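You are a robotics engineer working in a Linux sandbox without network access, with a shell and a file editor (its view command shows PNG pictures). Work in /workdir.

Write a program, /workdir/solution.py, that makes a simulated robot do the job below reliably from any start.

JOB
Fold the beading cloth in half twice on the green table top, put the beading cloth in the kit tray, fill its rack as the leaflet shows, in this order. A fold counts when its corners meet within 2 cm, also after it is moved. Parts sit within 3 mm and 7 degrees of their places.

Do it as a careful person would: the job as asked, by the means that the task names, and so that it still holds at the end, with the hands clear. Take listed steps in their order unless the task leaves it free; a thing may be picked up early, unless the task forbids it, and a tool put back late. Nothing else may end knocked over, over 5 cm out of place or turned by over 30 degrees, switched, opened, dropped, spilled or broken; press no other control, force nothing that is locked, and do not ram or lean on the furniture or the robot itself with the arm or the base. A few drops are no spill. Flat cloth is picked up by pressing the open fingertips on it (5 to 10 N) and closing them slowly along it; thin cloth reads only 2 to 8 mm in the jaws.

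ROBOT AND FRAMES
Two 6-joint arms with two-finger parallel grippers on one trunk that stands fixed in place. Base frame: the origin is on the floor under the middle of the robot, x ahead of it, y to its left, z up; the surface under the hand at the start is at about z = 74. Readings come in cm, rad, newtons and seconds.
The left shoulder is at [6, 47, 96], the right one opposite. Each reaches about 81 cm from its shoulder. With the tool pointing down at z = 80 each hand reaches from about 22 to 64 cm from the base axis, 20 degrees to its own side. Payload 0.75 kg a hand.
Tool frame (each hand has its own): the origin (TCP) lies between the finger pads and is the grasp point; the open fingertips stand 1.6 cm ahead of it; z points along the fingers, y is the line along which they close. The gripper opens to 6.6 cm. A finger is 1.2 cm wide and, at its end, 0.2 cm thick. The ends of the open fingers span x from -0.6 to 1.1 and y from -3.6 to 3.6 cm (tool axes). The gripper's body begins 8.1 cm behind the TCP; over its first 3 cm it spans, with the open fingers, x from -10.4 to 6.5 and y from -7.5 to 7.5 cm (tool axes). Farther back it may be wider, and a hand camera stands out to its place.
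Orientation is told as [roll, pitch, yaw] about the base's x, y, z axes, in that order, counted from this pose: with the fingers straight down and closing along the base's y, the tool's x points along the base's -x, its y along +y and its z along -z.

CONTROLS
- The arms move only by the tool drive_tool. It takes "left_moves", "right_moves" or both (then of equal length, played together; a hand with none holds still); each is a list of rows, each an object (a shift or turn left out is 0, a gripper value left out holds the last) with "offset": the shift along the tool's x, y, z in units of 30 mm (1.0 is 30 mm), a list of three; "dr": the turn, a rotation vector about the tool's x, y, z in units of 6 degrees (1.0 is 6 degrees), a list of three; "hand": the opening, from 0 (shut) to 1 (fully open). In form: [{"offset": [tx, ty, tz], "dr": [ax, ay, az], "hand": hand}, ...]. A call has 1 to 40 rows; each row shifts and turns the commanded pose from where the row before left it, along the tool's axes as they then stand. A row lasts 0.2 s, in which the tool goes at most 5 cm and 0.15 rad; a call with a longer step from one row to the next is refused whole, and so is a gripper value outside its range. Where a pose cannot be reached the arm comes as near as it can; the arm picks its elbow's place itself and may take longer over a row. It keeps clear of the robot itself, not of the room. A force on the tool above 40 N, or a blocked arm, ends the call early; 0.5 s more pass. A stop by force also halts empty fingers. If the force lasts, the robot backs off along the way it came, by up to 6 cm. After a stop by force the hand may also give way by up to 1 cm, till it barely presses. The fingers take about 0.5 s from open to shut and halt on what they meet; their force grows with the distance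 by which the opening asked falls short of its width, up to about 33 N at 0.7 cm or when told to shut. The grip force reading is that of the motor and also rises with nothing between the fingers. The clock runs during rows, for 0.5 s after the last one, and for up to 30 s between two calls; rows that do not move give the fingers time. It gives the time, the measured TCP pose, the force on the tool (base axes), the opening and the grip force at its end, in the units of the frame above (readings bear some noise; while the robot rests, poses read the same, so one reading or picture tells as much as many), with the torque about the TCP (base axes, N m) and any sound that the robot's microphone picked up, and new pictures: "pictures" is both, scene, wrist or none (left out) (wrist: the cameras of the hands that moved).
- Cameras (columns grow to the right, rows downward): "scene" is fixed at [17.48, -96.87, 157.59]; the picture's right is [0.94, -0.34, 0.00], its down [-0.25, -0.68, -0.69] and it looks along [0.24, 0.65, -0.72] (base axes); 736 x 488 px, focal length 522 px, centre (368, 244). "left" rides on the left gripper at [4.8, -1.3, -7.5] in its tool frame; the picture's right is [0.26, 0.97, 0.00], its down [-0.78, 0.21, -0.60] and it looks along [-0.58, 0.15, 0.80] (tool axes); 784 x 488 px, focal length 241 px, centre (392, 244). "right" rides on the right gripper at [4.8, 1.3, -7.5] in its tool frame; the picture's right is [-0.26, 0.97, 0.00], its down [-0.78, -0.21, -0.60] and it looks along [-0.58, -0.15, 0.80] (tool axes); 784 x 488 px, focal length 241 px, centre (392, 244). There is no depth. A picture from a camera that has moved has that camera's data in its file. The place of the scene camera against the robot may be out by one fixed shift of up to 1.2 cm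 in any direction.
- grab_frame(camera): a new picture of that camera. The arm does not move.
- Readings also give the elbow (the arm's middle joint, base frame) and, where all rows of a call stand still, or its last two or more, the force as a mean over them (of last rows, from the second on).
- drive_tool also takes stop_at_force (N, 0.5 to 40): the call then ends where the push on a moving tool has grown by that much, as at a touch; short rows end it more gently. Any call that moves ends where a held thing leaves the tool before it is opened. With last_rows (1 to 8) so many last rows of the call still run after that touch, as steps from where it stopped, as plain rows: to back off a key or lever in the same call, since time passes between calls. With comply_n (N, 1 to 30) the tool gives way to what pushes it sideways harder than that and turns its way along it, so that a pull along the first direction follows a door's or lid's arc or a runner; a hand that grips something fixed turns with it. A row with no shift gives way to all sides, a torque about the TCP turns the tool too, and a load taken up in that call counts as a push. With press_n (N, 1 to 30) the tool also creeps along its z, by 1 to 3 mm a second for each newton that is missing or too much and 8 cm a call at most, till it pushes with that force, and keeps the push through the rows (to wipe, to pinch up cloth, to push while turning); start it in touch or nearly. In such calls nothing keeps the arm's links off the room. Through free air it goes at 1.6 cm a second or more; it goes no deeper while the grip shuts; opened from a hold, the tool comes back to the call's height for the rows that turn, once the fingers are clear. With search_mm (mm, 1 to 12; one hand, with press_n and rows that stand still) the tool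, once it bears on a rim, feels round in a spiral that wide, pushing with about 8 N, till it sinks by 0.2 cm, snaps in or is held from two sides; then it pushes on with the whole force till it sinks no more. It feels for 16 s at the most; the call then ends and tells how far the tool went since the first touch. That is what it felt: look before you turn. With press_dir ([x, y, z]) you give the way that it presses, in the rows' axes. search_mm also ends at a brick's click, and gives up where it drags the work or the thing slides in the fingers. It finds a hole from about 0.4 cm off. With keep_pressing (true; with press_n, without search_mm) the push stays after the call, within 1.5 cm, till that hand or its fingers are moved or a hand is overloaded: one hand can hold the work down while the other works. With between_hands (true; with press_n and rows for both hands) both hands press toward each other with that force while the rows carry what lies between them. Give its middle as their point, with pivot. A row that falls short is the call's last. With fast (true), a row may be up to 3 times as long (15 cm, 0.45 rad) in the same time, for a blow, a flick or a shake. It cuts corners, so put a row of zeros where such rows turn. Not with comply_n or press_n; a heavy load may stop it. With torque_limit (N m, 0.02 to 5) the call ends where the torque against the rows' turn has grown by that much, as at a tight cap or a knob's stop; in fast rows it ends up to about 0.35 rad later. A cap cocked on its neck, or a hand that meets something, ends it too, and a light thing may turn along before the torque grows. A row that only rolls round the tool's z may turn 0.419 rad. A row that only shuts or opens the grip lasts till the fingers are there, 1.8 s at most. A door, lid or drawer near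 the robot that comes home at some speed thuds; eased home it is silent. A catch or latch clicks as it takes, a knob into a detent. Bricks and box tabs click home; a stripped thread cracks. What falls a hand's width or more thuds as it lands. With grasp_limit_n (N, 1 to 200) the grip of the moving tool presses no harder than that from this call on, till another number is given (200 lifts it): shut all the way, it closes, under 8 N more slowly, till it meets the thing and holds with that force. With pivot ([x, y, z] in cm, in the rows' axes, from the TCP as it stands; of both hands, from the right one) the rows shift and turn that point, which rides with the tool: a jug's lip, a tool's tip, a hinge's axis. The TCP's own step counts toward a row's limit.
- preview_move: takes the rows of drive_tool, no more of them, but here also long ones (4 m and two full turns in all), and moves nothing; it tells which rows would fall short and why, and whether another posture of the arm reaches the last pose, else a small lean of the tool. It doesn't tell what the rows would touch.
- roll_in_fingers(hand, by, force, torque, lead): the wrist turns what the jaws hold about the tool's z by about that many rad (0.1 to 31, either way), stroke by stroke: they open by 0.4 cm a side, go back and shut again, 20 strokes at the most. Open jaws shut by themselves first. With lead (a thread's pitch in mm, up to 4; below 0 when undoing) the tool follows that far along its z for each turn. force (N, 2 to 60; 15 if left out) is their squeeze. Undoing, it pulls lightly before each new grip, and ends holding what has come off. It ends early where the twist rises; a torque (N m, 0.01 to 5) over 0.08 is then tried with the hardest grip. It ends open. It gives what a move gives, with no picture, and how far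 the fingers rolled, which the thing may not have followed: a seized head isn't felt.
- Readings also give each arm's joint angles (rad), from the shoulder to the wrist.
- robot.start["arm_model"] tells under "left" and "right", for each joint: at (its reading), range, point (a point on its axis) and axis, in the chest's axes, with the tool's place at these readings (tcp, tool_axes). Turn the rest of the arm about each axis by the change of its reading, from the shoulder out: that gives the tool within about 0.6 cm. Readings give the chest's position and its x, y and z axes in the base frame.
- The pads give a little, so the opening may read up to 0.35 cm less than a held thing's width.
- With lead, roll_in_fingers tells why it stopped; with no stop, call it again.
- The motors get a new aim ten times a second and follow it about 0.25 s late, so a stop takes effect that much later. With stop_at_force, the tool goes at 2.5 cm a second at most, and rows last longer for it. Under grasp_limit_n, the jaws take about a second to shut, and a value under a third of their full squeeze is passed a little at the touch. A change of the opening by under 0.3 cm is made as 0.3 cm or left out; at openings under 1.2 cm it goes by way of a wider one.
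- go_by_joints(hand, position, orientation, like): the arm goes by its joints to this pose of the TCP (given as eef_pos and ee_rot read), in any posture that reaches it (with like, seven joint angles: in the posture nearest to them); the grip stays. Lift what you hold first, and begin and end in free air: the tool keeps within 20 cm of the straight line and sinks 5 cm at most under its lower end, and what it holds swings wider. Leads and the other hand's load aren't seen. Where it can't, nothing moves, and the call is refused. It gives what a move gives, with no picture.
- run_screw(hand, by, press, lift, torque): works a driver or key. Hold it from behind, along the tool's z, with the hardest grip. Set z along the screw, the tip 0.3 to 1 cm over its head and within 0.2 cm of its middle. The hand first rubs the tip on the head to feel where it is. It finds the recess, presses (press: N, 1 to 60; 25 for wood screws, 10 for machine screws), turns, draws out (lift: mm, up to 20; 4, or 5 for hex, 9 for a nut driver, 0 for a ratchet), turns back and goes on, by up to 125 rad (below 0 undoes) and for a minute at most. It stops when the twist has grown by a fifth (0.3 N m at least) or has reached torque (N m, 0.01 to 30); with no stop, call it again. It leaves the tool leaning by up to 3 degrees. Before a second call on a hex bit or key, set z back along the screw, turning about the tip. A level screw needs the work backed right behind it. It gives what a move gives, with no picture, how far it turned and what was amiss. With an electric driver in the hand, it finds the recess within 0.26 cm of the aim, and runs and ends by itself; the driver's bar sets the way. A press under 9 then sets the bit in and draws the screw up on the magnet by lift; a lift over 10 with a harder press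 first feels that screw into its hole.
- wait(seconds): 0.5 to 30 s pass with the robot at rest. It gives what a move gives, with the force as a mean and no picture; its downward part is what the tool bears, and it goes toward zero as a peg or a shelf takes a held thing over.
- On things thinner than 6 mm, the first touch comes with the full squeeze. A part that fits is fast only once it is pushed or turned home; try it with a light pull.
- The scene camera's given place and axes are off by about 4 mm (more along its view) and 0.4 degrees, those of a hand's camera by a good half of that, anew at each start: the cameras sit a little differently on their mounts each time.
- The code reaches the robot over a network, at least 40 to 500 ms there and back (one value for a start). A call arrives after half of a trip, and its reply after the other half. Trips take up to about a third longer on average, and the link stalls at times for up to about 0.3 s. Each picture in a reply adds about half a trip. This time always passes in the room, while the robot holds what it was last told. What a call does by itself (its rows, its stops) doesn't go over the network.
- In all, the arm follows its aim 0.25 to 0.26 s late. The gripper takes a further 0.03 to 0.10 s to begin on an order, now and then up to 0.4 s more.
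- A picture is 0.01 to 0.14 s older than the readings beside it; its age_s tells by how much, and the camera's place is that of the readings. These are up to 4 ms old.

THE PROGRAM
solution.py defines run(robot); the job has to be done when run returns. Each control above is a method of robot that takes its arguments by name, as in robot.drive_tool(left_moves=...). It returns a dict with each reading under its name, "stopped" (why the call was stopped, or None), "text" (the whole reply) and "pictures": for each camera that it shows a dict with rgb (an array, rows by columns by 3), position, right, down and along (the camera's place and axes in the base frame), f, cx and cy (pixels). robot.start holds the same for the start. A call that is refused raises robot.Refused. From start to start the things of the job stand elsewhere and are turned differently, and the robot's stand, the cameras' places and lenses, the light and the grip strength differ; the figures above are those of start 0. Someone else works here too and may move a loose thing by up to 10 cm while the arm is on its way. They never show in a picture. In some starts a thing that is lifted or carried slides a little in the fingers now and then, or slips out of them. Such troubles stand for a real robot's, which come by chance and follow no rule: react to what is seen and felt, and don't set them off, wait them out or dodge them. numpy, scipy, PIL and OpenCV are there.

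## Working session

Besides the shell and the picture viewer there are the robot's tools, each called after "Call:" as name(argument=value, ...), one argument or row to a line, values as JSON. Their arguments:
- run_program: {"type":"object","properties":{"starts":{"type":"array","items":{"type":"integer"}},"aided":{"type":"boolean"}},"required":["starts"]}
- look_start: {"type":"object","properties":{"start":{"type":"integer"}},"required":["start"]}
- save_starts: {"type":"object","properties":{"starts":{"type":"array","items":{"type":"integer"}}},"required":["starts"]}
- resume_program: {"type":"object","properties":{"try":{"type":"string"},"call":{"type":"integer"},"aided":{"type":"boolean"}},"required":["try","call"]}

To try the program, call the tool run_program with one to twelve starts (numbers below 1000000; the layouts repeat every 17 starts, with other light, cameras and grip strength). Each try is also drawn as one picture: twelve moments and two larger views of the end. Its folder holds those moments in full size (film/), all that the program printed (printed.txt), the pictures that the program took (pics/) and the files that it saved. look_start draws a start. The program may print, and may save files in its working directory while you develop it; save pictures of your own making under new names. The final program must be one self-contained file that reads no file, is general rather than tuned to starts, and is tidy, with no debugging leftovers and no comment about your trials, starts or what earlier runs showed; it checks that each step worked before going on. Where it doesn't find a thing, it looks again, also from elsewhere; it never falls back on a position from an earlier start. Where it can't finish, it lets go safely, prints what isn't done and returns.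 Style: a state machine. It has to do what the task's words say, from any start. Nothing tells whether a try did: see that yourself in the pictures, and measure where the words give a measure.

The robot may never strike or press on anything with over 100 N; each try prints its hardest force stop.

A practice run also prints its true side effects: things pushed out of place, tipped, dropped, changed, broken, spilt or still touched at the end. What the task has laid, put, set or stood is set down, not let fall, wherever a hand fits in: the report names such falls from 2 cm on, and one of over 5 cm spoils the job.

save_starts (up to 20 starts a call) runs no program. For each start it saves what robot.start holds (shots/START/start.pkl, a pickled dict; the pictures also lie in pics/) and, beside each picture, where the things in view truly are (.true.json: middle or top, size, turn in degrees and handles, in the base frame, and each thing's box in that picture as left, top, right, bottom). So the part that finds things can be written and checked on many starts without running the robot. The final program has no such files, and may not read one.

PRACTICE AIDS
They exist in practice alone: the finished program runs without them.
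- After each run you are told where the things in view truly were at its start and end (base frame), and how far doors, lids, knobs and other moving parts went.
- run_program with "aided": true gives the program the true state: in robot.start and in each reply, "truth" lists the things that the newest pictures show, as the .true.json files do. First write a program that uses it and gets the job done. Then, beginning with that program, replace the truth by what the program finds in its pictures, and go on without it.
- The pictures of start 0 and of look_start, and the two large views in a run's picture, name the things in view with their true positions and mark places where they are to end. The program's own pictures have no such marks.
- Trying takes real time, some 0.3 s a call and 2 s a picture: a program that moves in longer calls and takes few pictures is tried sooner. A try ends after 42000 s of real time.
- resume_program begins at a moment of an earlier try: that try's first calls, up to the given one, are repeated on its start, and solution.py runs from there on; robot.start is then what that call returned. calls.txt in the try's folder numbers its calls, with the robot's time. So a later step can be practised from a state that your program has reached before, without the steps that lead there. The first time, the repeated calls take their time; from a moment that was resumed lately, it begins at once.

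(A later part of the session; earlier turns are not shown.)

```bash
cd /workdir && cat src/i_job.py && cat src/g_fold.py
```

```text
# ------------------------------------------------------------------ the job

class State(Enum):
    CALIBRATE = auto()
    FIND_TRAY = auto()
    INSPECT_CLOTH = auto()
    FLATTEN = auto()
    FIRST_FOLD = auto()
    SECOND_FOLD = auto()
    SMOOTH = auto()
    MAKE_ROOM = auto()
    STOW = auto()
    NEXT_PART = auto()
    SEARCH = auto()
    PICK = auto()
    SET_DOWN = auto()
    SEAT = auto()
    CHECK_RACK = auto()
    RECOVER = auto()
    FINISH = auto()


class Job:
    """The state machine: each state is the method of its name and returns the next state."""

    TRIES = {State.INSPECT_CLOTH: 36, State.FLATTEN: 10, State.NEXT_PART: 30, State.PICK: 14, State.RECOVER: 8}

    def __init__(self, robot):
        self.robot, self.rig = robot, Rig(robot)
        self.world, self.folder, self.handler = self.rig.world, Folder(self.rig), Handler(self.rig)
        self.cloth = self.view = None  # the cloth as last seen, and the right hand's view of it
        self.centre, self.folds = None, 0  # where the cloth is expected, and with how many folds
        self.folded = self.stowed = False
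        self.part = None  # the name of the part whose turn it is
        self.tries = Counter()

    def run(self):
        state = State.CALIBRATE
        try:
            while state is not State.FINISH:
                dbg("STATE", state.name, self.part or "")  #DBG
                self.tries[state, self.part] += 1
                if self.tries[state, self.part] > self.TRIES.get(state, 6):
                    raise Trouble(f"the step '{state.name.lower().replace('_', ' ')}' keeps failing")
                try:
                    state = getattr(self, state.name.lower())()
                except (Interrupted, self.robot.Refused) as event:
                    dbg("EVENT", event)  #DBG
                    state = State.RECOVER
        except Trouble as trouble:
            print(f"Stopping: {trouble}.")
        self.finish()

    def calibrate(self):
        rig, world = self.rig, self.world
        rig.drive({side: [{"hand": 1.0}] for side in SIDES}, pictures="both")
        for side in SIDES:
            shot = View(rig.reply["pictures"][side]), rig.opening(side)
            world.mount[side] = mounted_camera(side, fit_mount(side, [shot]))
        if not world.find_table([View(rig.reply["pictures"]["scene"])] + [rig.view(side) for side in SIDES]):
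            rig.move({side: [PARKED[side]] for side in SIDES})
            return State.CALIBRATE
        return State.FIND_TRAY

    def find_tray(self):
        rig, world = self.rig, self.world
        views = [rig.view(side) for side in SIDES if side in rig.reply["pictures"] and not world.tray_found]
        x, y = ((28, -27), (22, -38), (34, -16))[(self.tries[State.FIND_TRAY, self.part] - 1) % 3]
        ways = {side: [self.handler.raised(side, *rig.pose(side))] for side in SIDES}
        ways["left"].append((np.array([33.0, 20.0, 96.0]), attitude(-0.3)))
        ways["right"].append((np.array([x, y, 96.0]), attitude(0)))
        world.tray_found = False
        views += rig.look(ways).values()
        before = world.state, world.spread, world.rest
        for pose in world.search_tray(views):
            world.state, world.spread, world.rest = (item.copy() for item in before)
            world.set_tray(pose)
            if rig.view("right").tray_share > 0.35:
                break
        else:
            world.state, world.spread, world.rest = before
            world.tray_found = False
            return State.FIND_TRAY
        dbg("table", world.table, "tray", world.tray)  #DBG
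        if self.centre is None:
            self.cloth = Cloth(views, at_height(world.table, 0.0) - AHEAD * 8)
            self.centre = self.cloth.centre
            if self.cloth.folds == 0 and not self.tries[State.FIRST_FOLD, None]:
                return State.FIRST_FOLD
        return State.NEXT_PART if self.stowed else State.INSPECT_CLOTH

    def inspect_cloth(self):
        """Look at the cloth and choose the step that it needs next."""
        cloth, self.view = self.folder.look(self.centre, self.folds)
        dbg("CLOTH", cloth.folds, cloth.size, "%.1f %.1f" % tuple(map(cloth.tucked, SIDES)), round(cloth.area), cloth.centre, self.centre, cloth.sure * 1); corners(self.rig, f"look{self.folds}")  #DBG
        if cloth.area < 100:
            self.centre = None
            return State.FIND_TRAY
        expected = cloth.folds == self.folds and norm((cloth.centre - self.centre)[:2]) < 4
        self.cloth, self.centre = cloth, cloth.centre
        if not expected:
            self.folds = cloth.folds if cloth.folds is not None else int(np.argmin(abs(cloth.area - np.array([1000, 520, 260]))))
            return State.INSPECT_CLOTH
        if cloth.folds == 0 and max(map(cloth.tucked, SIDES)) > 2.0:
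            return State.FLATTEN
        if cloth.folds < 2:
            return (State.FIRST_FOLD, State.SECOND_FOLD)[cloth.folds]
        if self.world.in_tray(cloth.corners).all():
            self.folded &= cloth.neat
            self.stowed = self.view.tray_share > 0.3 or self.tries[State.FIND_TRAY, None] > 3
            return State.NEXT_PART if self.stowed else State.FIND_TRAY
        self.folded = cloth.neat
        if cloth.ear(self.view) and self.tries[State.SMOOTH, None] < 3:
            return State.SMOOTH
        return State.MAKE_ROOM if self.folder.lack_of_room(cloth) > 1.5 else State.STOW

    def expect(self, centre, folds):
        """After a move with the cloth: where to look for it and for how many folds."""
        if centre is not None:
            self.centre, self.folds = centre, folds
        return State.INSPECT_CLOTH

    def flatten(self):
        self.folder.flatten(self.cloth)
        return State.INSPECT_CLOTH

    def first_fold(self):
        return self.expect(self.folder.first_fold(self.cloth), 1)

    def second_fold(self):
        return self.expect(self.folder.second_fold(self.cloth, self.view), 2)

    def smooth(self):
        self.folder.smooth(self.cloth, self.cloth.ear(self.view))
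        return State.INSPECT_CLOTH

    def make_room(self):
        return self.expect(self.folder.draw_away(self.cloth), 2)

    def stow(self):
        return self.expect(self.folder.stow(self.cloth), 2)

    def holder(self):
        return next((side for side in SIDES if self.rig.held[side]), None)

    def next_part(self):
        """Choose the leaflet's next part and the step that it needs."""
        self.part = next((name for name in SEATS if name not in self.world.filled), None)
        side = self.holder()
        if side:
            straight = self.rig.held[side].axis[2] < -0.9
            return State.SEAT if side == "right" and straight else State.SET_DOWN
        if self.part is None:
            return State.CHECK_RACK
        return State.PICK if self.part in self.handler.known else State.SEARCH

    def search(self):
        return State.PICK if self.handler.search(self.part) else State.CHECK_RACK

    def pick(self):
        self.handler.pick(self.part)
        return State.NEXT_PART

    def set_down(self):
        self.handler.set_down(self.holder())
        return State.NEXT_PART

    def seat(self):
        handler, name = self.handler, self.rig.held["right"].name
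        if not handler.over_rack():
            return State.FIND_TRAY
        if not handler.insert():
            return State.NEXT_PART
        self.world.filled.add(name)
        return State.NEXT_PART if handler.sits(name, handler.release("right")) else State.CHECK_RACK

    def check_rack(self):
        """Count anew what sits in the rack."""
        handler, thought = self.handler, self.world.filled
        view = handler.view_of_rack()
        if view.tray_share < 0.35:
            return State.FIND_TRAY
        seen = {name for name in SEATS if handler.sits(name, view)}
        self.world.filled = seen | {name for name in thought - seen if handler.sits(name, handler.view_of_seat(name))}
        return State.FINISH if len(self.world.filled) == len(SEATS) else State.NEXT_PART

    def recover(self):
        """After a cut-short move: free the hands from the cloth, lift them and look anew."""
        rig = self.rig
        for side in SIDES:
            if not self.stowed:
                rig.jaws(side, 4.2)
            rig.catch_up(side)
            rig.drive(rig.rows({side: [self.handler.raised(side, *rig.pose(side))]}, step=2.0))
            rig.untangle(side)
        if not self.world.tray_found:
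            return State.FIND_TRAY if self.world.table_found else State.CALIBRATE
        return State.NEXT_PART if self.stowed else State.INSPECT_CLOTH

    def finish(self):
        """Set down what is held, clear the hands away and tell what is not done."""
        rig = self.rig
        try:
            if self.holder():
                self.handler.set_down(self.holder())
            rig.move({side: [self.handler.raised(side, *rig.pose(side)), (*PARKED[side], JAW)] for side in SIDES})
        except (Trouble, Interrupted, self.robot.Refused) as event:
            print(f"The hands could not be cleared away: {event}.")
        undone = ["fold the cloth twice with its corners together"] * (not self.folded) + ["put the cloth in the tray"] * (not self.stowed)
        undone += [f"put the {name} in the rack" for name in SEATS if name not in self.world.filled]
        print("Not done: " + ", ".join(undone) + "." if undone else "The job is done.")
        dbg("UNDONE", undone)  #DBG


def run(robot):
    Job(robot).run()
def corners(rig, tag=""):  #DBG
    for t in [t for t in (rig.truth or []) if t["name"] == "beading cloth"][:1]:  #DBG
        dbg(tag, "TRUE", t["own_corners"], t["top_z"], t["lies_open"])  #DBG
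def run(robot):  #DBG
    try:  #DBG
        Job(robot).run()  #DBG
    except Exception:  #DBG
        import traceback; dbg("CRASH", traceback.format_exc()[-700:].replace("\n", " | "))  #DBG


class Folder:
    """The moves that fold the cloth and lay it in the tray."""

    HALF = 16.2
    # The first fold's crease, as (distance from the hems, height[, opening]): laid down, then let go.
    LAY = ((5.5, 9.6), (9.0, 5.8), (12.0, 2.8), (14.5, 1.4))
    LET_GO = ((15.4, 1.4, 1.5), (16.6, 1.8, 3.0), (17.4, 3.0, 4.2), (17.4, 8.0, 4.2))

    def __init__(self, rig):
        self.rig, self.world = rig, rig.world

    def look(self, centre, folds):
        """The cloth and the right hand's view, from where a cloth with so many folds shows best."""
        centre = at_height(centre, TABLE_Z)
        if folds == 2:
            above = reaching("right", centre - AHEAD * 0.5 + UP * 18, attitude(0.26), AHEAD)
            views = self.rig.look({"right": [(*above, JAW)], **self.aside("left")})
            z = float(self.world.floor(centre)) + 0.8
            return Cloth([views["right"]], centre, z, span=26), views["right"]
        back, apart, height, yaw, jaw = ((16.0, 17.0, 25.0, 0.3, 0.0), (3.0, 10.5, 19.0, 0.0, 4.2))[folds]
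        spots = {side: centre + [-back, apart * SIGN[side], height - TIP] for side in SIDES}
        views = self.rig.look({side: [(*reaching(side, spot, attitude(yaw * SIGN[side]), AHEAD, 58.5), jaw)]
                               for side, spot in spots.items()})
        return Cloth(views.values(), centre, TABLE_Z + 0.1 + 0.2 * folds, span=36), views["right"]

    def aside(self, side):
        return {side: [PARKED[side]]} if norm(self.rig.pose(side)[0] - PARKED[side][0]) > 6 else {}

    def closing(self, side, start, shift=np.zeros(3), pace=0.33, creep=0.083, still=6):
        """Rows that shut the jaws slowly; the hand moves along shift as far as each finger does."""
        widths = np.linspace(start, 1.15, int((start - 1.15) / pace) + 1)
        along = self.rig.row_axes(side, shift) / 3
        steps = [(w, (widths[0] - widths[1]) / 2) for w in widths[1:]] + [(0.0, creep)] * still
        return [{"hand": float(w / JAW), "offset": (along * d).tolist(), "dr": [0, 0, 0.1 * (-1) ** i]}
                for i, (w, d) in enumerate(steps)]

    def slide(self, side, shift, pace):
        count = int(norm(shift) / pace) + 1
        return [{"offset": (self.rig.row_axes(side, shift) / count / 3).tolist()}] * count + [{}]

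    def let_go(self):
        """Open the right hand's fingers where they are and lift them clear."""
        p, R = self.rig.pose("right")
        self.rig.move({"right": [(p, R, 4.2), (p, R, 4.2), (p + UP * 8, R)]}, step=2.0)

    def drag(self, side, spot, shift):
        """Draw the cloth along the table under a hand's shut fingertips."""
        rig, outward, out = self.rig, LEFT * SIGN[side], heading(spot - shoulder(side))
        R = attitude(out + SIGN[side] * np.pi / 2, np.radians(16), out)
        p, R = reaching(side, at_height(spot, TABLE_Z), R, toward(out + np.pi / 2), 55.0)
        rig.move({side: [(p + UP * 12 + outward * 4, R, 0.0), (p + UP * 5, R), (p + UP * 2.2, R)],
                  OTHER[side]: [(at_height(spot - outward * 24, 92.0), attitude(0))] * 3}, rest=1)
        rig.press({side: 6}, 4)
        rig.press({side: self.slide(side, shift, 1.0)}, 4)
        p, R = rig.pose(side)
        rig.move({side: [(p + UP * 4, R), (p + UP * 14, attitude(0)), PARKED[side]]}, step=2.8)

    def flatten(self, cloth):
        """Pull a tuck out of the open cloth by a corner of its shorter side: the near one, if the table leaves room."""
        side = max(SIDES, key=cloth.tucked)
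        near, inward = SIDES.index(side), -SIGN[side] * cloth.left
        spot, pull = cloth.corners[near] + (cloth.ahead + inward) * 3.5, min(cloth.tucked(side) + 2.0, 7.0)
        room = into_frame(self.world.table, spot)[0] + TABLE_HALF[0] - 1.0
        if room > 3.5:
            self.drag(side, spot, -cloth.ahead * min(pull, room))
        else:
            self.drag(side, cloth.corners[3 - near] - cloth.ahead * 7.0 + inward * 3.5, cloth.ahead * pull)

    # The first fold: both hands lift the middle line, and the halves hang down alike.

    def aim_at_middle(self, cloth):
        """Poses for pinching both ends of the middle line, each found by the hand's own camera."""
        spots = {side: cloth.rim(cloth.centre, SIGN[side] * cloth.left) - SIGN[side] * cloth.left * 1.8 for side in SIDES}
        yaws, insets = {"left": -np.pi, "right": 0.0}, {"left": 1.3, "right": 1.6}

        def poses(z, most):
            line = unit(spots["left"] - spots["right"])
            return {side: reaching(side, at_height(spots[side], z), attitude(yaws[side] + heading(line)),
                                   np.cross(line, UP), most) for side in SIDES}

        for _ in range(4):
            views = self.rig.look({side: [pose] for side, pose in poses(TABLE_Z + 12, 58.0).items()}, jaw=4.2, rest=1)
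            line, middle, steady = unit(spots["left"] - spots["right"]), (spots["left"] + spots["right"]) / 2, True
            for side, view in views.items():
                seen = Cloth([view], middle, span=30)
                ends = np.argsort(-SIGN[side] * seen.corners @ line)[:2]
                a, b = seen.corners[ends]
                if abs(norm(b - a) - CLOTH_SIDE) > 4:
                    return None
                out = np.cross(UP, unit(b - a))
                out *= np.sign(out @ line) * SIGN[side]
                spot = seen.rim((a + b) / 2 - out * 4, out) - out * insets[side]
                steady &= seen.sure[ends].all() and norm(spot - spots[side]) < 2.5
                spots[side] = spot
                dbg("own", side, a, b, seen.sure[ends], spot)  #DBG
            if steady:
                break
        return poses(TABLE_Z + 0.2, 58.5)

    def gather(self, grips):
        """Press the open fingertips on the cloth and shut them; returns whether both hands have its middle."""
        rig = self.rig
        rig.settle({side: (p + UP * 0.9, R) for side, (p, R) in grips.items()}, within=0.25, tries=3)
        rig.press(dict.fromkeys(SIDES, 5), 6)
        rig.press(dict.fromkeys(SIDES, 6), 8, comply_n=1)
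        for _ in range(3):
            rows = {side: self.closing(side, max(rig.opening(side), 1.5), still=4) for side in SIDES}
            if not rig.press(rows, 6, pictures="wrist"):
                break
        return all(rig.opening(side) >= 0.15 and self.evenly_gathered(side) for side in SIDES)

    def evenly_gathered(self, side):
        """Whether both hems lie as far from the shut fingers as one plain pleat in the middle leaves them."""
        view = self.rig.view(side, learn=False)  # the pressing arm is bent
        p, R = view.tool
        band = level_grid((-2.0, -20.0), (3.0, 20.0), 0.1, TABLE_Z + 0.1)
        fingers = (*(p + R[:, 2] * TIP)[:2], heading(R[:, 1]) - np.pi / 2)
        cloth, seen = view.from_above(view.is_cloth(), from_frame(fingers, band))
        hems = band[0, ((cloth > 0.5) & seen).sum(axis=0) > 3, 1]
        dbg("EVEN", side, len(hems) and "%.1f %.1f" % (np.ptp(hems), hems.min() + hems.max()))  #DBG
        return len(hems) > 0 and np.ptp(hems) > CLOTH_SIDE - 5.0 and abs(hems.min() + hems.max()) < 1.3

    def spread(self):
        """Undo the pleat: open the fingers while they press on the cloth, then lift them."""
        self.rig.press({side: [{"hand": w} for w in np.linspace(0.2, 1.0, 14).tolist()] + [{}] * 2 for side in SIDES}, 6)
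        self.rig.move({side: [(p + UP * 8, R)] for side in SIDES for p, R in [self.rig.pose(side)]}, step=2.0)

    def first_fold(self, cloth):
        """Fold the cloth toward the robot; returns where its middle should be now, or None."""
        rig, world = self.rig, self.world
        grips = self.aim_at_middle(cloth)
        if not grips:
            return None
        if not self.gather(grips):
            self.spread()
            return None
        tips = {side: at_height(rig.tip(side), TABLE_Z) for side in SIDES}
        middle, line = (tips["left"] + tips["right"]) / 2, unit(tips["left"] - tips["right"])
        half = norm(tips["left"] - middle) - 0.2
        square = turn(UP * wrap(np.pi / 2 - heading(line), np.pi))

        beside_tray = world.tray[1] + TRAY_HALF + 17.5
        y = min(-4.5, max(middle[1], beside_tray)) if beside_tray < -4.5 else max(beside_tray, -2.0)
        edge = from_frame(world.table, [-TABLE_HALF[0], into_frame(world.table, [25.0, y, 0.0])[1], 0.0])[0]
        hem = np.array([max(29.0, edge + 4.5), y, TABLE_Z])
        start = max(21.0, edge - 3.5) - hem[0]
        overhang = hem[0] + start < edge - 2.5  # the hems then come onto the table over its edge

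        def lifted(side, z):
            return reaching(side, middle + SIGN[side] * half * line + UP * z, grips[side][1], line, 58.0)

        def crease(side, x, z, *jaw):
            return (*reaching(side, hem + [x, SIGN[side] * half, z], square @ grips[side][1], LEFT), *jaw)

        heights = (20.0, 20.0, 20.0, 17.0, 12.5 if overhang else 15.6)
        rig.move({side: [lifted(side, 12), lifted(side, 20)] + [crease(side, start, z) for z in heights]
                  for side in SIDES}, step=2.8, rest=2)
        rig.catch_up(*SIDES)
        rig.move({side: [crease(side, *step) for step in ((2.0, 12.2 if overhang else 13.0), *self.LAY)]
                  for side in SIDES}, step=1.8, rest=1)
        rig.move({side: [crease(side, *step) for step in self.LET_GO] for side in SIDES}, step=1.2)
        rig.move({side: [(hem + [10, 14 * SIGN[side], 14], attitude(-SIGN[side] * 0.8))] for side in SIDES})
        return hem + AHEAD * self.HALF / 2

    # The second fold: the right hand lays the strip's right end on its left end.

    def nip(self, edge, inward):
        """Take both layers at an edge; returns how far inside it they are held, or None."""
        rig, width = self.rig, 4.8
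        R = attitude(heading(inward) - np.pi / 2, np.radians(2.5), heading(inward))
        p = at_height(edge + inward * (width / 2 - 0.7), TABLE_Z + 0.15) - R[:, 2] * TIP
        rig.move({"right": [(p + UP * 4, R)]}, jaw=width)
        rig.settle({"right": (p + UP * 1.1, R)}, within=0.2, tries=3)
        rig.press({"right": 4}, 12)
        rig.press({"right": 6}, 12, comply_n=1)
        bite = (rig.tip("right") - edge) @ inward + width / 2
        rig.press({"right": self.closing("right", width, inward)}, 12)  # the inner finger stays put
        return bite if rig.opening("right") >= 0.15 else None

    @staticmethod
    def low(spot, z, R, *jaw):
        """A pose of the right hand whose lower fingertip is z above a spot."""
        p, Q = reaching("right", spot + UP * z, R, np.cross(R[:, 1], UP))
        return (p + UP * abs(Q[2, 1]) * sum(jaw) / 2, Q, *jaw)

    def second_fold(self, strip, view):
        """Fold the strip to the left; returns where its middle should be now, or None."""
        rig, along = self.rig, 9.2  # the grip's distance from the hems
        left = unit(strip.corners[0] - strip.corners[1])
        ahead = np.cross(left, UP)
        R = attitude(heading(ahead))

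        def strip_in(view, z):
            return Cloth([view], strip.centre, TABLE_Z + z, span=28)

        near = strip_in(view, 0.2)
        edge = near.rim(near.corners[1] + ahead * along + left * 5, -left)
        rig.move({"left": [PARKED["left"]], "right": [(edge + left * 1.7 + UP * 9, R)]})
        bite = self.nip(edge, left)
        if bite is None:
            self.let_go()
            return None

        # A strip whose left end is out of reach is drawn to the right as it is lifted.
        held = at_height(rig.tip("right"), TABLE_Z)
        draw = max(0.0, held[1] + CLOTH_SIDE - bite - max(self.world.tray[1] + TRAY_HALF + 17.5, 0.0))
        arc = ((1, 4), (4 - draw / 2, 9), (7 - draw, 12), (12 - draw, 13))
        view = rig.look({"right": [self.low(held + left * y, z, R) for y, z in arc]}, step=2.0)["right"]
        far = at_height(strip_in(view, 0.3).corners[3], TABLE_Z)
        corner = far - ahead * self.HALF
        left = unit(left - ahead * np.clip(-(corner - held + ahead * along) @ ahead / 26, -0.2, 0.2))
        ahead = np.cross(left, UP)
        R = attitude(heading(ahead))
        goal = corner + ahead * (along - 0.6) - left * (bite - 0.3)
        view = rig.look({"right": [self.low(goal - left * 8, 9, R)]}, step=2.0, rest=1)["right"]
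        corner = np.array([far[0] - self.HALF, strip_in(view, 0.25).rim(far - AHEAD * 12.5 - LEFT * 4, LEFT)[1], TABLE_Z])
        goal = corner + ahead * (along - 0.05) - left * (bite - 0.5)
        for short, z in ((2.5, 4.0), (0.9, 2.4), (0.0, 1.7)):  # each step makes up for the lag of the one before
            rig.catch_up("right")
            rig.move({"right": [self.low(goal - left * short, z, R)]}, step=1.5, rest=1)
        dbg("LAID", rig.tip("right") - goal, np.degrees(turn_between(self.low(goal, 1.7, R)[1], rig.pose("right")[1])), "bite %.2f" % bite)  #DBG
        release = ((0.6, 1.7, 1.5), (1.8, 1.8, 3.5), (1.8, 1.8, 3.5), (2.5, 8.0, 3.5))
        rig.move({"right": [self.low(goal + left * y, z, R, jaw) for y, z, jaw in release]}, step=1.2)
        return corner + (AHEAD - LEFT) * self.HALF / 2

    def smooth(self, packet, ear):
        """Stroke the near or the far corner out with the shut fingers."""
        R, corner = attitude(heading(packet.ahead)), at_height(packet.corners[0], TABLE_Z)
        middle, outward = corner + packet.ahead * self.HALF / 2, packet.ahead * (1 if ear == "far" else -1)
        way = [self.low(middle + outward * x - packet.left * y, z, R, 0.0) for x, y, z in
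               ((-1.6, 8.5, 7.0), (-1.6, 8.5, 1.8), (4.9, 2.0, 1.8), (9.9, -2.0, 2.4), (9.9, -2.0, 8.0))]
        self.rig.move({"right": way[:2]}, step=2.5, rest=1)
        self.rig.catch_up("right")
        self.rig.move({"right": way[2:]}, step=1.5)

    # Stowing: one finger slides under the crease, so that the layers keep their places.

    def lack_of_room(self, packet):
        """How much too close to the tray the packet lies for the hand to get under it."""
        return self.world.tray[1] + TRAY_HALF + 16 - packet.rim(packet.centre, -packet.left)[1]

    def draw_away(self, packet):
        """Draw the packet away from the tray under the left fingertips; returns its new middle."""
        shift = LEFT * (self.lack_of_room(packet) + 1.2)
        self.drag("left", packet.rim(packet.centre, -packet.left) + packet.left * 10.5, shift)
        return packet.centre + shift

    @staticmethod
    def leaning(spot, z, yaw, lean, *jaw):
        R = attitude(yaw, lean, yaw + np.pi / 2)
        return (spot + UP * z - R[:, 2] * TIP, R, *jaw)

    def stow(self, packet):
        """Carry the packet into the tray; returns where its middle should be now, or None."""
        rig, tray = self.rig, self.world.tray
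        lean, width, bite, left = np.radians(40), 4.0, 3.2, packet.left
        crease, yaw = at_height(packet.rim(packet.centre, -left), TABLE_Z), heading(packet.ahead)
        p, R = self.leaning(crease - left, 0.0, yaw, lean)
        p = p + R[:, 1] * width / 2
        rig.move({"right": [(p + UP * 9, R), (p + UP * 4, R)]}, jaw=width)
        rig.settle({"right": (p + UP * 0.9, R)}, within=0.25, tries=2)
        rig.press({"right": 5}, 4)
        rig.press({"right": self.slide("right", left * (1 + bite - width * np.cos(lean)), 0.4)}, 4)
        rig.press({"right": self.closing("right", width, left * np.cos(lean) - UP * np.sin(lean), 0.31, 0.05)}, 4)
        p, R = rig.pose("right")
        rig.move({"right": [(p + UP, R), (p + UP * 2.2, R)]}, step=1.0, rest=2)
        if rig.opening("right") < 0.15:
            self.let_go()
            return None

        held, across = at_height(rig.tip("right"), TABLE_Z), toward(tray[2] + np.pi / 2)
        goal = from_frame(tray, [WELL[0], -6.2, TABLE_Z])
        gate = from_frame(tray, [WELL[0] + 0.5, 10.8, TABLE_Z])
        swing = np.clip(wrap(heading(gate - held) + np.pi / 2), -0.6, 0.6)
        rig.move({"right": [self.leaning(held, 4, yaw, lean), self.leaning(0.6 * held + 0.4 * gate, 7, 0.6 * swing, lean),
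                            self.leaning(gate, 7, 0.4 * swing, lean)]}, step=2.0, rest=1)
        rig.move({"right": [self.leaning(goal + across * y, z, tray[2], lean) for y, z in ((10, 6.5), (4, 5.0))]},
                 step=2.0, rest=1)
        rig.catch_up("right")
        rig.move({"right": [self.leaning(goal, 2.1, tray[2], 0.4)]}, step=1.5, rest=1)
        release = ((0.1, 2.0, 1.6), (0.4, 2.2, 3.4), (1.4, 4.0, 3.8), (2.5, 9.0, 3.8))
        rig.move({"right": [self.leaning(goal - across * y, z, tray[2], 0.4, jaw) for y, z, jaw in release]}, step=1.2)
        return from_frame(tray, [*WELL, TABLE_Z])
```

```bash
cd /workdir && cat src/a_base.py src/f_parts.py
```

```text
"""Fold the beading cloth twice, lay it in the kit tray and fill the tray's rack.

The arms' readings are several degrees off, so each hand calibrates itself on
the edges of the table and the tray, and every grasp and insertion is guided
by the hand's own camera.  Lengths are in cm and in the base frame.
"""
from collections import Counter
from enum import Enum, auto
from functools import cached_property

import cv2
import numpy as np
from scipy.spatial.transform import Rotation
import pickle, time  #DBG
T0 = time.time()  #DBG
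np.set_printoptions(precision=2, suppress=True, linewidth=170)  #DBG
def dbg(*a):  #DBG
    with open("log.txt", "a") as f:  #DBG
        print(*a, file=f)  #DBG

# ---------------------------------------------------------------- the robot

SIDES = ("left", "right")
SIGN = {"left": 1.0, "right": -1.0}
OTHER = {"left": "right", "right": "left"}
AHEAD, LEFT, UP = np.eye(3)
POINTING_DOWN = np.diag([-1.0, 1.0, -1.0])
UPPER_ARM, FOREARM, HAND = 30.58, 30.0, 19.97
JAW = 6.6  # widest opening
TIP = 1.65  # fingertips ahead of the TCP
PAD = np.array([0.25, 0.0, 0.8])  # the middle between the pads
USUAL_POSTURE = [0.65, 0.3, 0.0, 1.4, 0.0, 1.45, 0.65]
PARKED = {side: (np.array([31.0, 29.0 * SIGN[side], 96.0]), POINTING_DOWN) for side in SIDES}

# The right hand's camera in its tool frame; the left one is its mirror image.
CAMERA_AT = np.array([4.76, 1.27, -7.52])
CAMERA_AXES = np.array([[-0.2555, 0.9668, 0.0], [-0.7756, -0.205, -0.597], [-0.5772, -0.1525, 0.8022]]).T

# The +y finger of a shut hand: its straight edges, and two hulls that cover it.
FINGER_EDGES = np.array([[[0.764, 0.063, 1.730], [1.310, 1.359, -1.068]],
                         [[-0.189, 0.012, 1.559], [-2.084, 0.532, -3.722]]])
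FINGER_HULLS = (np.array([[0.76, 0.06, 1.75], [-0.19, 0.0, 1.58], [1.9, 2.5, -3.9], [-2.55, 0.6, -5.7],
                          [-2.0, 0.9, -6.0], [1.9, 0.6, -4.5], [-1.9, 2.4, -3.9]]),
                np.array([[2.3, 2.9, -4.2], [2.4, 1.9, -4.25], [2.95, 2.2, -5.07], [2.86, 2.5, -5.3],
                          [2.6, 2.65, -5.7], [2.1, 2.65, -7.0], [-2.0, 0.9, -6.0], [-2.0, 0.9, -9.0],
                          [-2.0, 2.9, -4.2]]))

# The undersides of the gripper's rail, camera and housing.
BODY_HULLS = tuple(np.array([[x, y, z] for x in xs for y in (-half, half)])
                   for xs, half, z in (((-3.5, 3.5), 7.5, -8.0), ((3.5, 6.5), 3.5, -7.0), ((-10.4, -3.5), 2.5, -10.0)))

# --------------------------------------------------------------- the things

TABLE_Z = 74.0
TABLE_HALF = np.array([30.0, 60.0])

# The tray's frame starts at the middle of the rack's outer edge, x into the tray.
TRAY_LENGTH, TRAY_HALF, RACK_DEPTH = 32.0, 12.0, 8.0
RACK_Z, RIM_Z, TRAY_FLOOR_Z = TABLE_Z + 2.5, TABLE_Z + 2.1, TABLE_Z + 0.5
WELL, WELL_HALF = np.array([20.0, 0.0]), 11.3  # where the cloth goes
RACK_X, PIN_Y, PIN_Z = 3.53, -5.23, RACK_Z + 4.6
HOLES = {"red tube": (9.91, 1.25), "green tube": (6.02, 1.25), "blue tube": (2.135, 1.25),
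         "needle case": (-1.555, 0.84), "wax": (-9.49, 1.79)}  # y and radius

# Each part's place (y, height of its foot, height of the way in), in the order of the leaflet's steps.
SEATS = {**{name: (HOLES[name][0], RACK_Z - 1.85, RACK_Z) for name in list(HOLES)[:4]},
         "purple bobbin": (PIN_Y, RACK_Z - 0.1, PIN_Z), "black bobbin": (PIN_Y, RACK_Z + 2.1, PIN_Z),
         "wax": (HOLES["wax"][0], RACK_Z - 1.85, RACK_Z)}

# Each part's height and its sections (from, to, radius, look).
SHAPES = {**{f"{colour} tube": (6.4, ((0.23, 5.23, 1.1, f"{colour} beads"), (5.23, 6.3, 1.22, colour)))
             for colour in ("red", "green", "blue")},
          "needle case": (6.5, ((0.28, 6.3, 0.775, "brown"),)),
          **{f"{colour} bobbin": (2.2, ((0.26, 1.8, 1.37, colour), (1.8, 2.18, 1.35, "white")))
             for colour in ("purple", "black")},
          "wax": (3.4, ((0.15, 3.23, 1.73, "yellow"),)),
          "pin": (4.6, ((0.0, 4.6, 0.35, "brown"),))}

CLOTH_SIDE = 32.3


class Trouble(Exception):
    """A step did not work out and the job cannot go on."""


class Interrupted(Exception):
    """A move was cut short, or a held thing has left the fingers: time to look again."""


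# ----------------------------------------------------------------- geometry

def norm(v):
    return np.linalg.norm(v, axis=-1)


def unit(v):
    v = np.asarray(v, float)
    return v / np.maximum(norm(v), 1e-9)[..., None]


def turn(vector):
    return Rotation.from_rotvec(vector).as_matrix()


def turn_between(a, b):
    """Rotation vector, in the outer frame, that takes orientation a to b."""
    return Rotation.from_matrix(b @ a.T).as_rotvec()


def turn_onto(a, b):
    """The least rotation that takes direction a to b."""
    return turn(unit(np.cross(a, b)) * np.arccos(np.clip(a @ b, -1, 1)))


def heading(v):
    return float(np.arctan2(v[1], v[0]))


def toward(angle):
    return np.array([np.cos(angle), np.sin(angle), 0.0])


def wrap(angle, period=2 * np.pi):
    return (angle + period / 2) % period - period / 2


def at_height(p, z):
    return np.array([p[0], p[1], z], float)


def attitude(yaw, lean=0.0, lean_to=0.0):
    """Tool axes with this yaw, the fingers leaning from straight down toward heading lean_to."""
    return turn(np.cross(toward(lean_to), UP) * lean) @ turn(UP * yaw) @ POINTING_DOWN


def circle(centre, radius, axis=UP, count=24):
    """Points and tangents of a circle that runs anticlockwise about its axis."""
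    u = unit(np.cross([0.31, 0.95, 0.02], axis))
    v = np.cross(axis, u)
    a = np.linspace(0, 2 * np.pi, count, endpoint=False)[:, None]
    return centre + radius * (np.cos(a) * u + np.sin(a) * v), np.cos(a) * v - np.sin(a) * u


def segment(a, b, count):
    """Points and tangents along a straight edge."""
    a, b = np.asarray(a, float), np.asarray(b, float)
    t = (np.arange(count)[:, None] + 0.5) / count
    return a + t * (b - a), np.tile(unit(b - a), (count, 1))


def from_frame(frame, points):
    """Points given in a frame (x, y, yaw) on the table, as seen in the base frame."""
    return np.asarray(points, float) @ turn(UP * frame[2]).T + [frame[0], frame[1], 0.0]


def into_frame(frame, points):
    return (np.asarray(points, float) - [frame[0], frame[1], 0.0]) @ turn(UP * frame[2])


def shoulder(side):
    return np.array([6.0, 47.0 * SIGN[side], 96.0])


def stretch(side, p, R):
    """Distance from shoulder to wrist that this tool pose needs."""
    return float(norm(p - R[:, 2] * HAND - shoulder(side)))


def reaching(side, tip, R, axis, most=57.5):
    """A pose with the fingertips at tip, leaning about axis just enough to be in reach."""
    for angle in np.radians(np.arange(0, 61, 2)):
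        poses = [(tip - Q[:, 2] * TIP, Q) for Q in (turn(axis * s * angle) @ R for s in (1, -1))]
        best = min(poses, key=lambda pose: stretch(side, *pose))
        if stretch(side, *best) < most:
            break
    return best


def arm_joints(side, p, R):
    """Axes and places of the six joints for a tool pose."""
    base, wrist = shoulder(side), p - R[:, 2] * HAND
    across = unit(np.cross(UP, wrist - base))
    span = min(stretch(side, p, R), UPPER_ARM + FOREARM - 0.01)
    rise = np.arccos((UPPER_ARM ** 2 + span ** 2 - FOREARM ** 2) / (2 * UPPER_ARM * span))
    elbow = base + UPPER_ARM * turn(-across * rise) @ unit(wrist - base)
    forearm = unit(wrist - elbow)
    axes = [UP, across, across, forearm, unit(np.cross(forearm, R[:, 2])), R[:, 2]]
    return np.array(axes), np.array([base, base, elbow, wrist, wrist, wrist])


def wrist_is_easy(side, p, R):
    """Whether this tool pose keeps the wrist clear of its straight, singular posture and of its stops."""
    _, across, _, forearm, bend, _ = arm_joints(side, p, R)[0]
    return -0.45 < forearm @ R[:, 2] < 0.93 and bend @ across > -0.3 and bend @ R[:, 1] > -0.6


def project(points, centre, axes, lens):
    q = (np.asarray(points, float) - centre) @ axes
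    return q[..., :2] / np.maximum(q[..., 2:], 0.3) * lens[0] + lens[1:]


def robust_fit(misfit, x, mean, precision, scale, rounds=4):
    """Gauss-Newton on misfit(x) with Cauchy weights and a Gaussian prior.

    Returns x and the information that the misfits alone hold about it.
    """
    information = np.zeros_like(precision)
    for _ in range(rounds):
        e = misfit(x)
        J = np.array([misfit(x + d) - e for d in np.eye(len(x)) * 1e-5]).T / 1e-5
        w = 1.0 / (scale ** 2 + e ** 2)
        information = J.T @ (J * w[:, None])
        x = x - np.linalg.solve(information + precision, J.T @ (e * w) + precision @ (x - mean))
    return x, information


# -------------------------------------------------------------------- parts

class Part:
    """A round part: a stack of cylinders (from, to, radius, look) along an axis from its foot."""

    def __init__(self, name, foot, axis=UP):
        self.name, self.foot, self.axis = name, np.array(foot, float), unit(axis)
        self.height, self.sections = SHAPES[name]
        self.radius = max(section[2] for section in self.sections)
        self.range, self.score = np.inf, 0.0  # from how far it was seen, and how well

    def at(self, height):
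        return self.foot + self.axis * height

    @property
    def middle(self):
        return self.at(self.height / 2)

    @property
    def upright(self):
        return self.axis[2] > 0.9

    def moved(self, shift, rotation=np.eye(3), about=0.0):
        """The part shifted, and turned about the point at this height of its axis."""
        axis = rotation @ self.axis
        return Part(self.name, self.at(about) + shift - axis * about, axis)

    def into(self, p, R):
        return Part(self.name, R.T @ (self.foot - p), R.T @ self.axis)

    def out_of(self, p, R):
        return Part(self.name, p + R @ self.foot, R @ self.axis)

    def depth_of(self, points):
        """How deep points lie in the part; below zero they are outside."""
        z = (points - self.foot) @ self.axis
        r = norm(points - self.foot - z[..., None] * self.axis)
        return np.max([np.minimum(radius - r, np.minimum(z - low, high - z)) for low, high, radius, _ in self.sections], axis=0)

    def outlines(self, view, margin=0.0):
        """Each section's look and its outline in the picture, the farthest first."""
        ring = circle(np.zeros(3), 1.0, self.axis, 20)[0]
        for low, high, radius, look in sorted(self.sections, key=lambda s: -norm(self.at((s[0] + s[1]) / 2) - view.centre)):
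            rims = np.vstack([self.at(z) + ring * (radius + margin) for z in (low - margin, high + margin)])
            yield look, cv2.convexHull(view.pixel(rims).clip(-2000, 2000).astype(np.float32))[:, 0]

    def cover(self, view, margin):
        """Mask the part in a picture."""
        if (self.middle - view.centre) @ view.axes[:, 2] > self.height / 2 + 1:
            for _, outline in self.outlines(view, margin):
                cv2.fillConvexPoly(view.blind, np.round(outline).astype(np.int32), 1)

    def match(self, view):
        """The area in cm2 by which the picture's colours speak for the part, and its area in sight."""
        outlines = list(self.outlines(view))
        corners = np.vstack([outline for _, outline in outlines])
        low = np.floor(corners.min(axis=0)).astype(int)
        size = np.ceil(corners.max(axis=0)).astype(int) - low + 1
        if size.max() > 400:
            return 0.0, 0.0
        labels = np.zeros(size[::-1], np.uint8)
        for k, (_, outline) in enumerate(outlines):
            cv2.fillConvexPoly(labels, np.round((outline - low) * 16).astype(np.int32), k + 1, shift=4)
        votes = count = 0.0
        for k, (look, _) in enumerate(outlines):
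            uv = np.argwhere(labels == k + 1)[:, ::-1] + low
            u, v = uv[view.open_at(uv)].T
            votes, count = votes + view.looks[look][v, u].sum(), count + len(u)
        cell = ((self.middle - view.centre) @ view.axes[:, 2] / view.lens[0]) ** 2
        return votes * cell, count * cell

    def matched(self, view, shifts, axes=(), about=0.0):
        """The part moved along shifts, and turned about axes, to where its colours agree best."""
        part, best = self, self.match(view)[0]
        for size in (0.8, 0.4, 0.2, 0.1):
            steps = [(s * size * np.asarray(d), np.eye(3)) for d in shifts for s in (1, -1)]
            steps += [(np.zeros(3), turn(s * size * 0.3 * np.asarray(a))) for a in axes for s in (1, -1)]
            for _ in range(4):
                rated = [(other.match(view)[0], other) for other in (part.moved(*step, about) for step in steps)]
                score, other = max(rated, key=lambda pair: pair[0])
                if score <= best:
                    break
                part, best = other, score
        return part

    def spill(self, view, look):
        """The share of the part's close surroundings that has this look too."""
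        outline = cv2.convexHull(np.vstack([outline for _, outline in self.outlines(view, 0.8)]))[:, 0]
        uv = np.linspace(outline, np.roll(outline, 1, axis=0), 4, endpoint=False).reshape(-1, 2)
        weight = np.tile(norm(outline - np.roll(outline, 1, axis=0)), 4) * view.open_at(uv)
        return float((sample(view.looks[look], uv) > 0) @ weight / (weight.sum() + 1.0))

    def grain(self, view):
        """How mottled the topmost section shows: a cap is smooth, beads are not."""
        low, high, radius, _ = self.sections[-1]
        aside = unit(np.cross(self.axis, view.centre - self.foot)) * radius
        arc = np.array([turn(self.axis * angle) @ aside for angle in np.linspace(-2.2, -0.94, 9)])
        points = self.at(np.linspace(low + 0.25, high - 0.2, 5)[:, None, None]) + arc
        return float(np.median(sample(view.light, view.pixel(points)).std(axis=0)))

    def edges(self, eye):
        """Points and tangents of the edges that show from a camera's place."""
        level = (eye - self.foot) @ self.axis
        aside = eye - self.at(level)
        found = []
        for low, high, radius, _ in self.sections:
            for z, faces_eye in ((low, level < low), (high, level > high)):
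                points, tangents = circle(self.at(z), radius, self.axis, 40)
                front = (points - self.at(z)) @ aside > radius ** 2
                found.append((points[front != faces_eye], tangents[front != faces_eye]))
            if norm(aside) > 1.2 * radius:
                for angle in np.array([1, -1]) * np.arccos(radius / norm(aside)):
                    rim = turn(self.axis * angle) @ unit(aside) * radius
                    found.append(segment(self.at(low) + rim, self.at(high) + rim, int(2.5 * (high - low)) + 1))
        points, tangents = (np.vstack(column) for column in zip(*found))
        rays = points[:, None] + unit(eye - points)[:, None] * np.arange(0.1, 7, 0.15)[:, None]
        shown = self.depth_of(rays).max(axis=1) < 0.02
        return points[shown], tangents[shown]

    def trace(self, view):
        """The share of the topmost section's edges that a picture shows just where they are due."""
        points, tangents = self.edges(view.centre)
        top = ((points - self.foot) @ self.axis > self.sections[-1][0] - 0.01) & view.sees(points)
        if top.sum() < 3:
            return 0.0
        offset, strength = scan(view.rgb, *view.edge_normals(points[top], tangents[top]), 3)
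        return float(((abs(offset) < 1.2) & (strength > 0.04 * view.level)).mean())

    def slid(self, view, about):
        """Where a held part's edges show best after it has slid and turned between the pads."""
        shifts = np.stack(np.meshgrid(np.arange(-0.6, 0.61, 0.06), 0.0, np.arange(-0.8, 1.6, 0.1)), axis=-1).reshape(-1, 3)
        rated = []
        for angle in np.radians(np.arange(-22, 22.1, 1.0)):
            part = self.moved(np.zeros(3), turn(LEFT * angle), about)
            points, tangents = part.edges(view.centre)
            normal, uv = view.edge_normals(points, tangents)[1], view.pixel(points + shifts[:, None])
            step = norm(sample(view.rgb, uv + 1.3 * normal) - sample(view.rgb, uv - 1.3 * normal)) / view.level
            seen = view.open_at(uv)
            score = (np.minimum(step, 0.16) * seen).sum(axis=1) / (seen.sum(axis=1) + 15)
            rated.append((score.max() - 0.02 * abs(angle), part.moved(shifts[score.argmax()])))
        return max(rated, key=lambda pair: pair[0])[1]

    def fitted(self, view, spread, frame=np.eye(3), about=0.0, reaches=(5, 3, 2)):
        """The part laid on its edges in a picture, and the share of them that were found.

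        spread tells how far it may shift along, and turn about, the axes of frame.
        """
        x, share = np.zeros(6), 0.0
        precision = np.diag(np.array(spread, float) ** -2.0)
        pivot = self.at(about)

        def part(e):
            return self.moved(frame @ e[:3], turn(frame @ e[3:]), about)

        def misfit(e):
            return ((view.pixel(pivot + frame @ e[:3] + arms @ turn(frame @ e[3:]).T) - found) * normal).sum(axis=1)

        for reach in reaches:
            points, tangents = part(x).edges(view.centre)
            seen = view.sees(points)
            if seen.sum() < 8:
                return self, 0.0
            uv, normal = view.edge_normals(points[seen], tangents[seen])
            offset, strength = scan(view.rgb, uv, normal, reach)
            hit = strength > 0.04 * view.level
            arms = ((points[seen] - pivot - frame @ x[:3]) @ turn(frame @ x[3:]))[hit]
            found, normal = (uv + normal * offset[:, None])[hit], normal[hit]
            if hit.sum() < 8:
                return self, 0.0
            x, _ = robust_fit(misfit, x, np.zeros(6), precision, max(reach / 3, 0.8), rounds=3)
            share = (abs(misfit(x)) < 1.2).sum() / seen.sum()
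            view.fit = (0, 0, 0, found[abs(misfit(x)) < 1.2], found[abs(misfit(x)) >= 1.2])  #DBG
            view.pairs = (found, normal, points[seen][hit])  #DBG
        return part(x), share


def patches(name, view, world):
    """(section, pixel) for each patch on the table that looks like one of a part's opaque sections."""
    sections = [section for section in SHAPES[name][1] if not section[3].endswith("beads")]
    by_top = cv2.dilate((view.looks[sections[-1][3]] > 0).astype(np.uint8), np.ones((15, 15), np.uint8))
    for section in sections:
        mask = by_top * (view.looks[section[3]] > 0) * (view.blind == 0)
        _, _, stats, centres = cv2.connectedComponentsWithStats(cv2.morphologyEx(mask, cv2.MORPH_OPEN, np.ones((3, 3), np.uint8)))
        for pixels, uv in zip(stats[1:, cv2.CC_STAT_AREA], centres[1:]):
            spot = view.on_plane(uv, TABLE_Z + 2.0)
            area = pixels * ((spot - view.centre) @ view.axes[:, 2] / view.lens[0]) ** 2
            if 0.4 < area < 60 and norm(spot - view.centre) < 55 and world.on_table(spot, -6.0):
                yield section, uv


def rest_poses(name, section, view, world, uv):
    """How a part may stand, and how it may lie, if this section of it shows at a pixel."""
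    model = Part(name, np.zeros(3))
    low, high = section[:2]
    floor = float(world.floor(view.on_plane(uv, TABLE_Z + model.height / 2)))
    standing = Part(name, at_height(view.on_plane(uv, floor + 0.3 * low + 0.7 * high), floor))
    spot = view.on_plane(uv, floor + model.radius)
    lying = [Part(name, spot - toward(a) * (low + high) / 2, toward(a)) for a in np.radians(np.arange(0, 360, 20))]
    return [standing] + sorted(lying, key=lambda part: -part.match(view)[0])[:2]


def settled_on_edges(part, view):
    """A resting part fitted to a picture, and the share of its edges that were found."""
    spread = (0.4, 0.4, 0.07, 0.002, 0.002, 0.002 if part.upright else 0.1)
    return part.fitted(view, spread, about=part.height / 2)


def is_at(part, view):
    """Whether a picture shows a resting part where it is thought to be."""
    seen, share = settled_on_edges(part.matched(view, (AHEAD, LEFT)), view)
    dbg("     is_at", seen.middle - part.middle, "%.2f %.1f/%.1f" % (share, *seen.match(view)))  #DBG
    return share > 0.2 and seen.match(view)[0] > 0 and norm(seen.middle - part.middle) < 1.0


def in_the_jaws(part, view):
    """A held part fitted to a picture in the tool frame; it may have slid or turned between the pads."""
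    pads = float((PAD - part.foot) @ part.axis)
    fits = [guess.fitted(view, (0.1, 0.03, 0.1, 0.006, 0.015, 0.006), about=pads, reaches=(3, 2))
            for guess in (part, part.slid(view, pads))]
    best, share = fits[int(fits[1][1] > fits[0][1] + 0.03)]
    if share < 0.4:
        return part
    best.score = best.trace(view)
    dbg("     held", best.foot, np.degrees(best.axis[:2]), "%.2f %.2f" % (fits[0][1], fits[1][1]))  #DBG
    return best


def find_parts(view, world, names):
    """The loose parts of these names that a picture shows, each with a score up to 2."""
    candidates = []
    for name in names:
        for section, uv in patches(name, view, world):
            for guess in rest_poses(name, section, view, world, uv):
                part = guess.matched(view, (AHEAD, LEFT), () if guess.upright else (UP,), guess.height / 2)
                ways = [part]
                if name.endswith("tube") and not part.upright:
                    ways.append(Part(name, part.at(part.height), -part.axis))
                part, share = min((settled_on_edges(way, view) for way in ways), key=lambda fit: fit[0].grain(view))
                votes, in_sight = part.match(view)
                part.range = float(norm(part.middle - view.centre))
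                part.score = share + votes / max(in_sight, 1.0) - 2 * part.spill(view, section[3])
                if not part.upright:  # from afar a standing part looks much the same
                    part.score -= 0.2 + 0.03 * max(part.range - 22, 0.0)
                part.why = "%.2f %.1f/%.1f %.2f" % (share, votes, in_sight, part.spill(view, section[3]))  #DBG
                whole = view.sees(part.edges(view.centre)[0]).mean() > 0.6
                if whole and part.score > 0.7 and world.on_table(part.middle, 0.8):
                    candidates.append(part)
    view.candidates = candidates  #DBG
    found = {}
    for part in sorted(candidates, key=lambda part: -part.score):
        rays = view.centre + np.linspace(0.5, 1.5, 80)[:, None] * (part.middle - view.centre)
        if part.name not in found and all(other.depth_of(rays).max() < 0 for other in found.values()):
            found[part.name] = part
    return found
```

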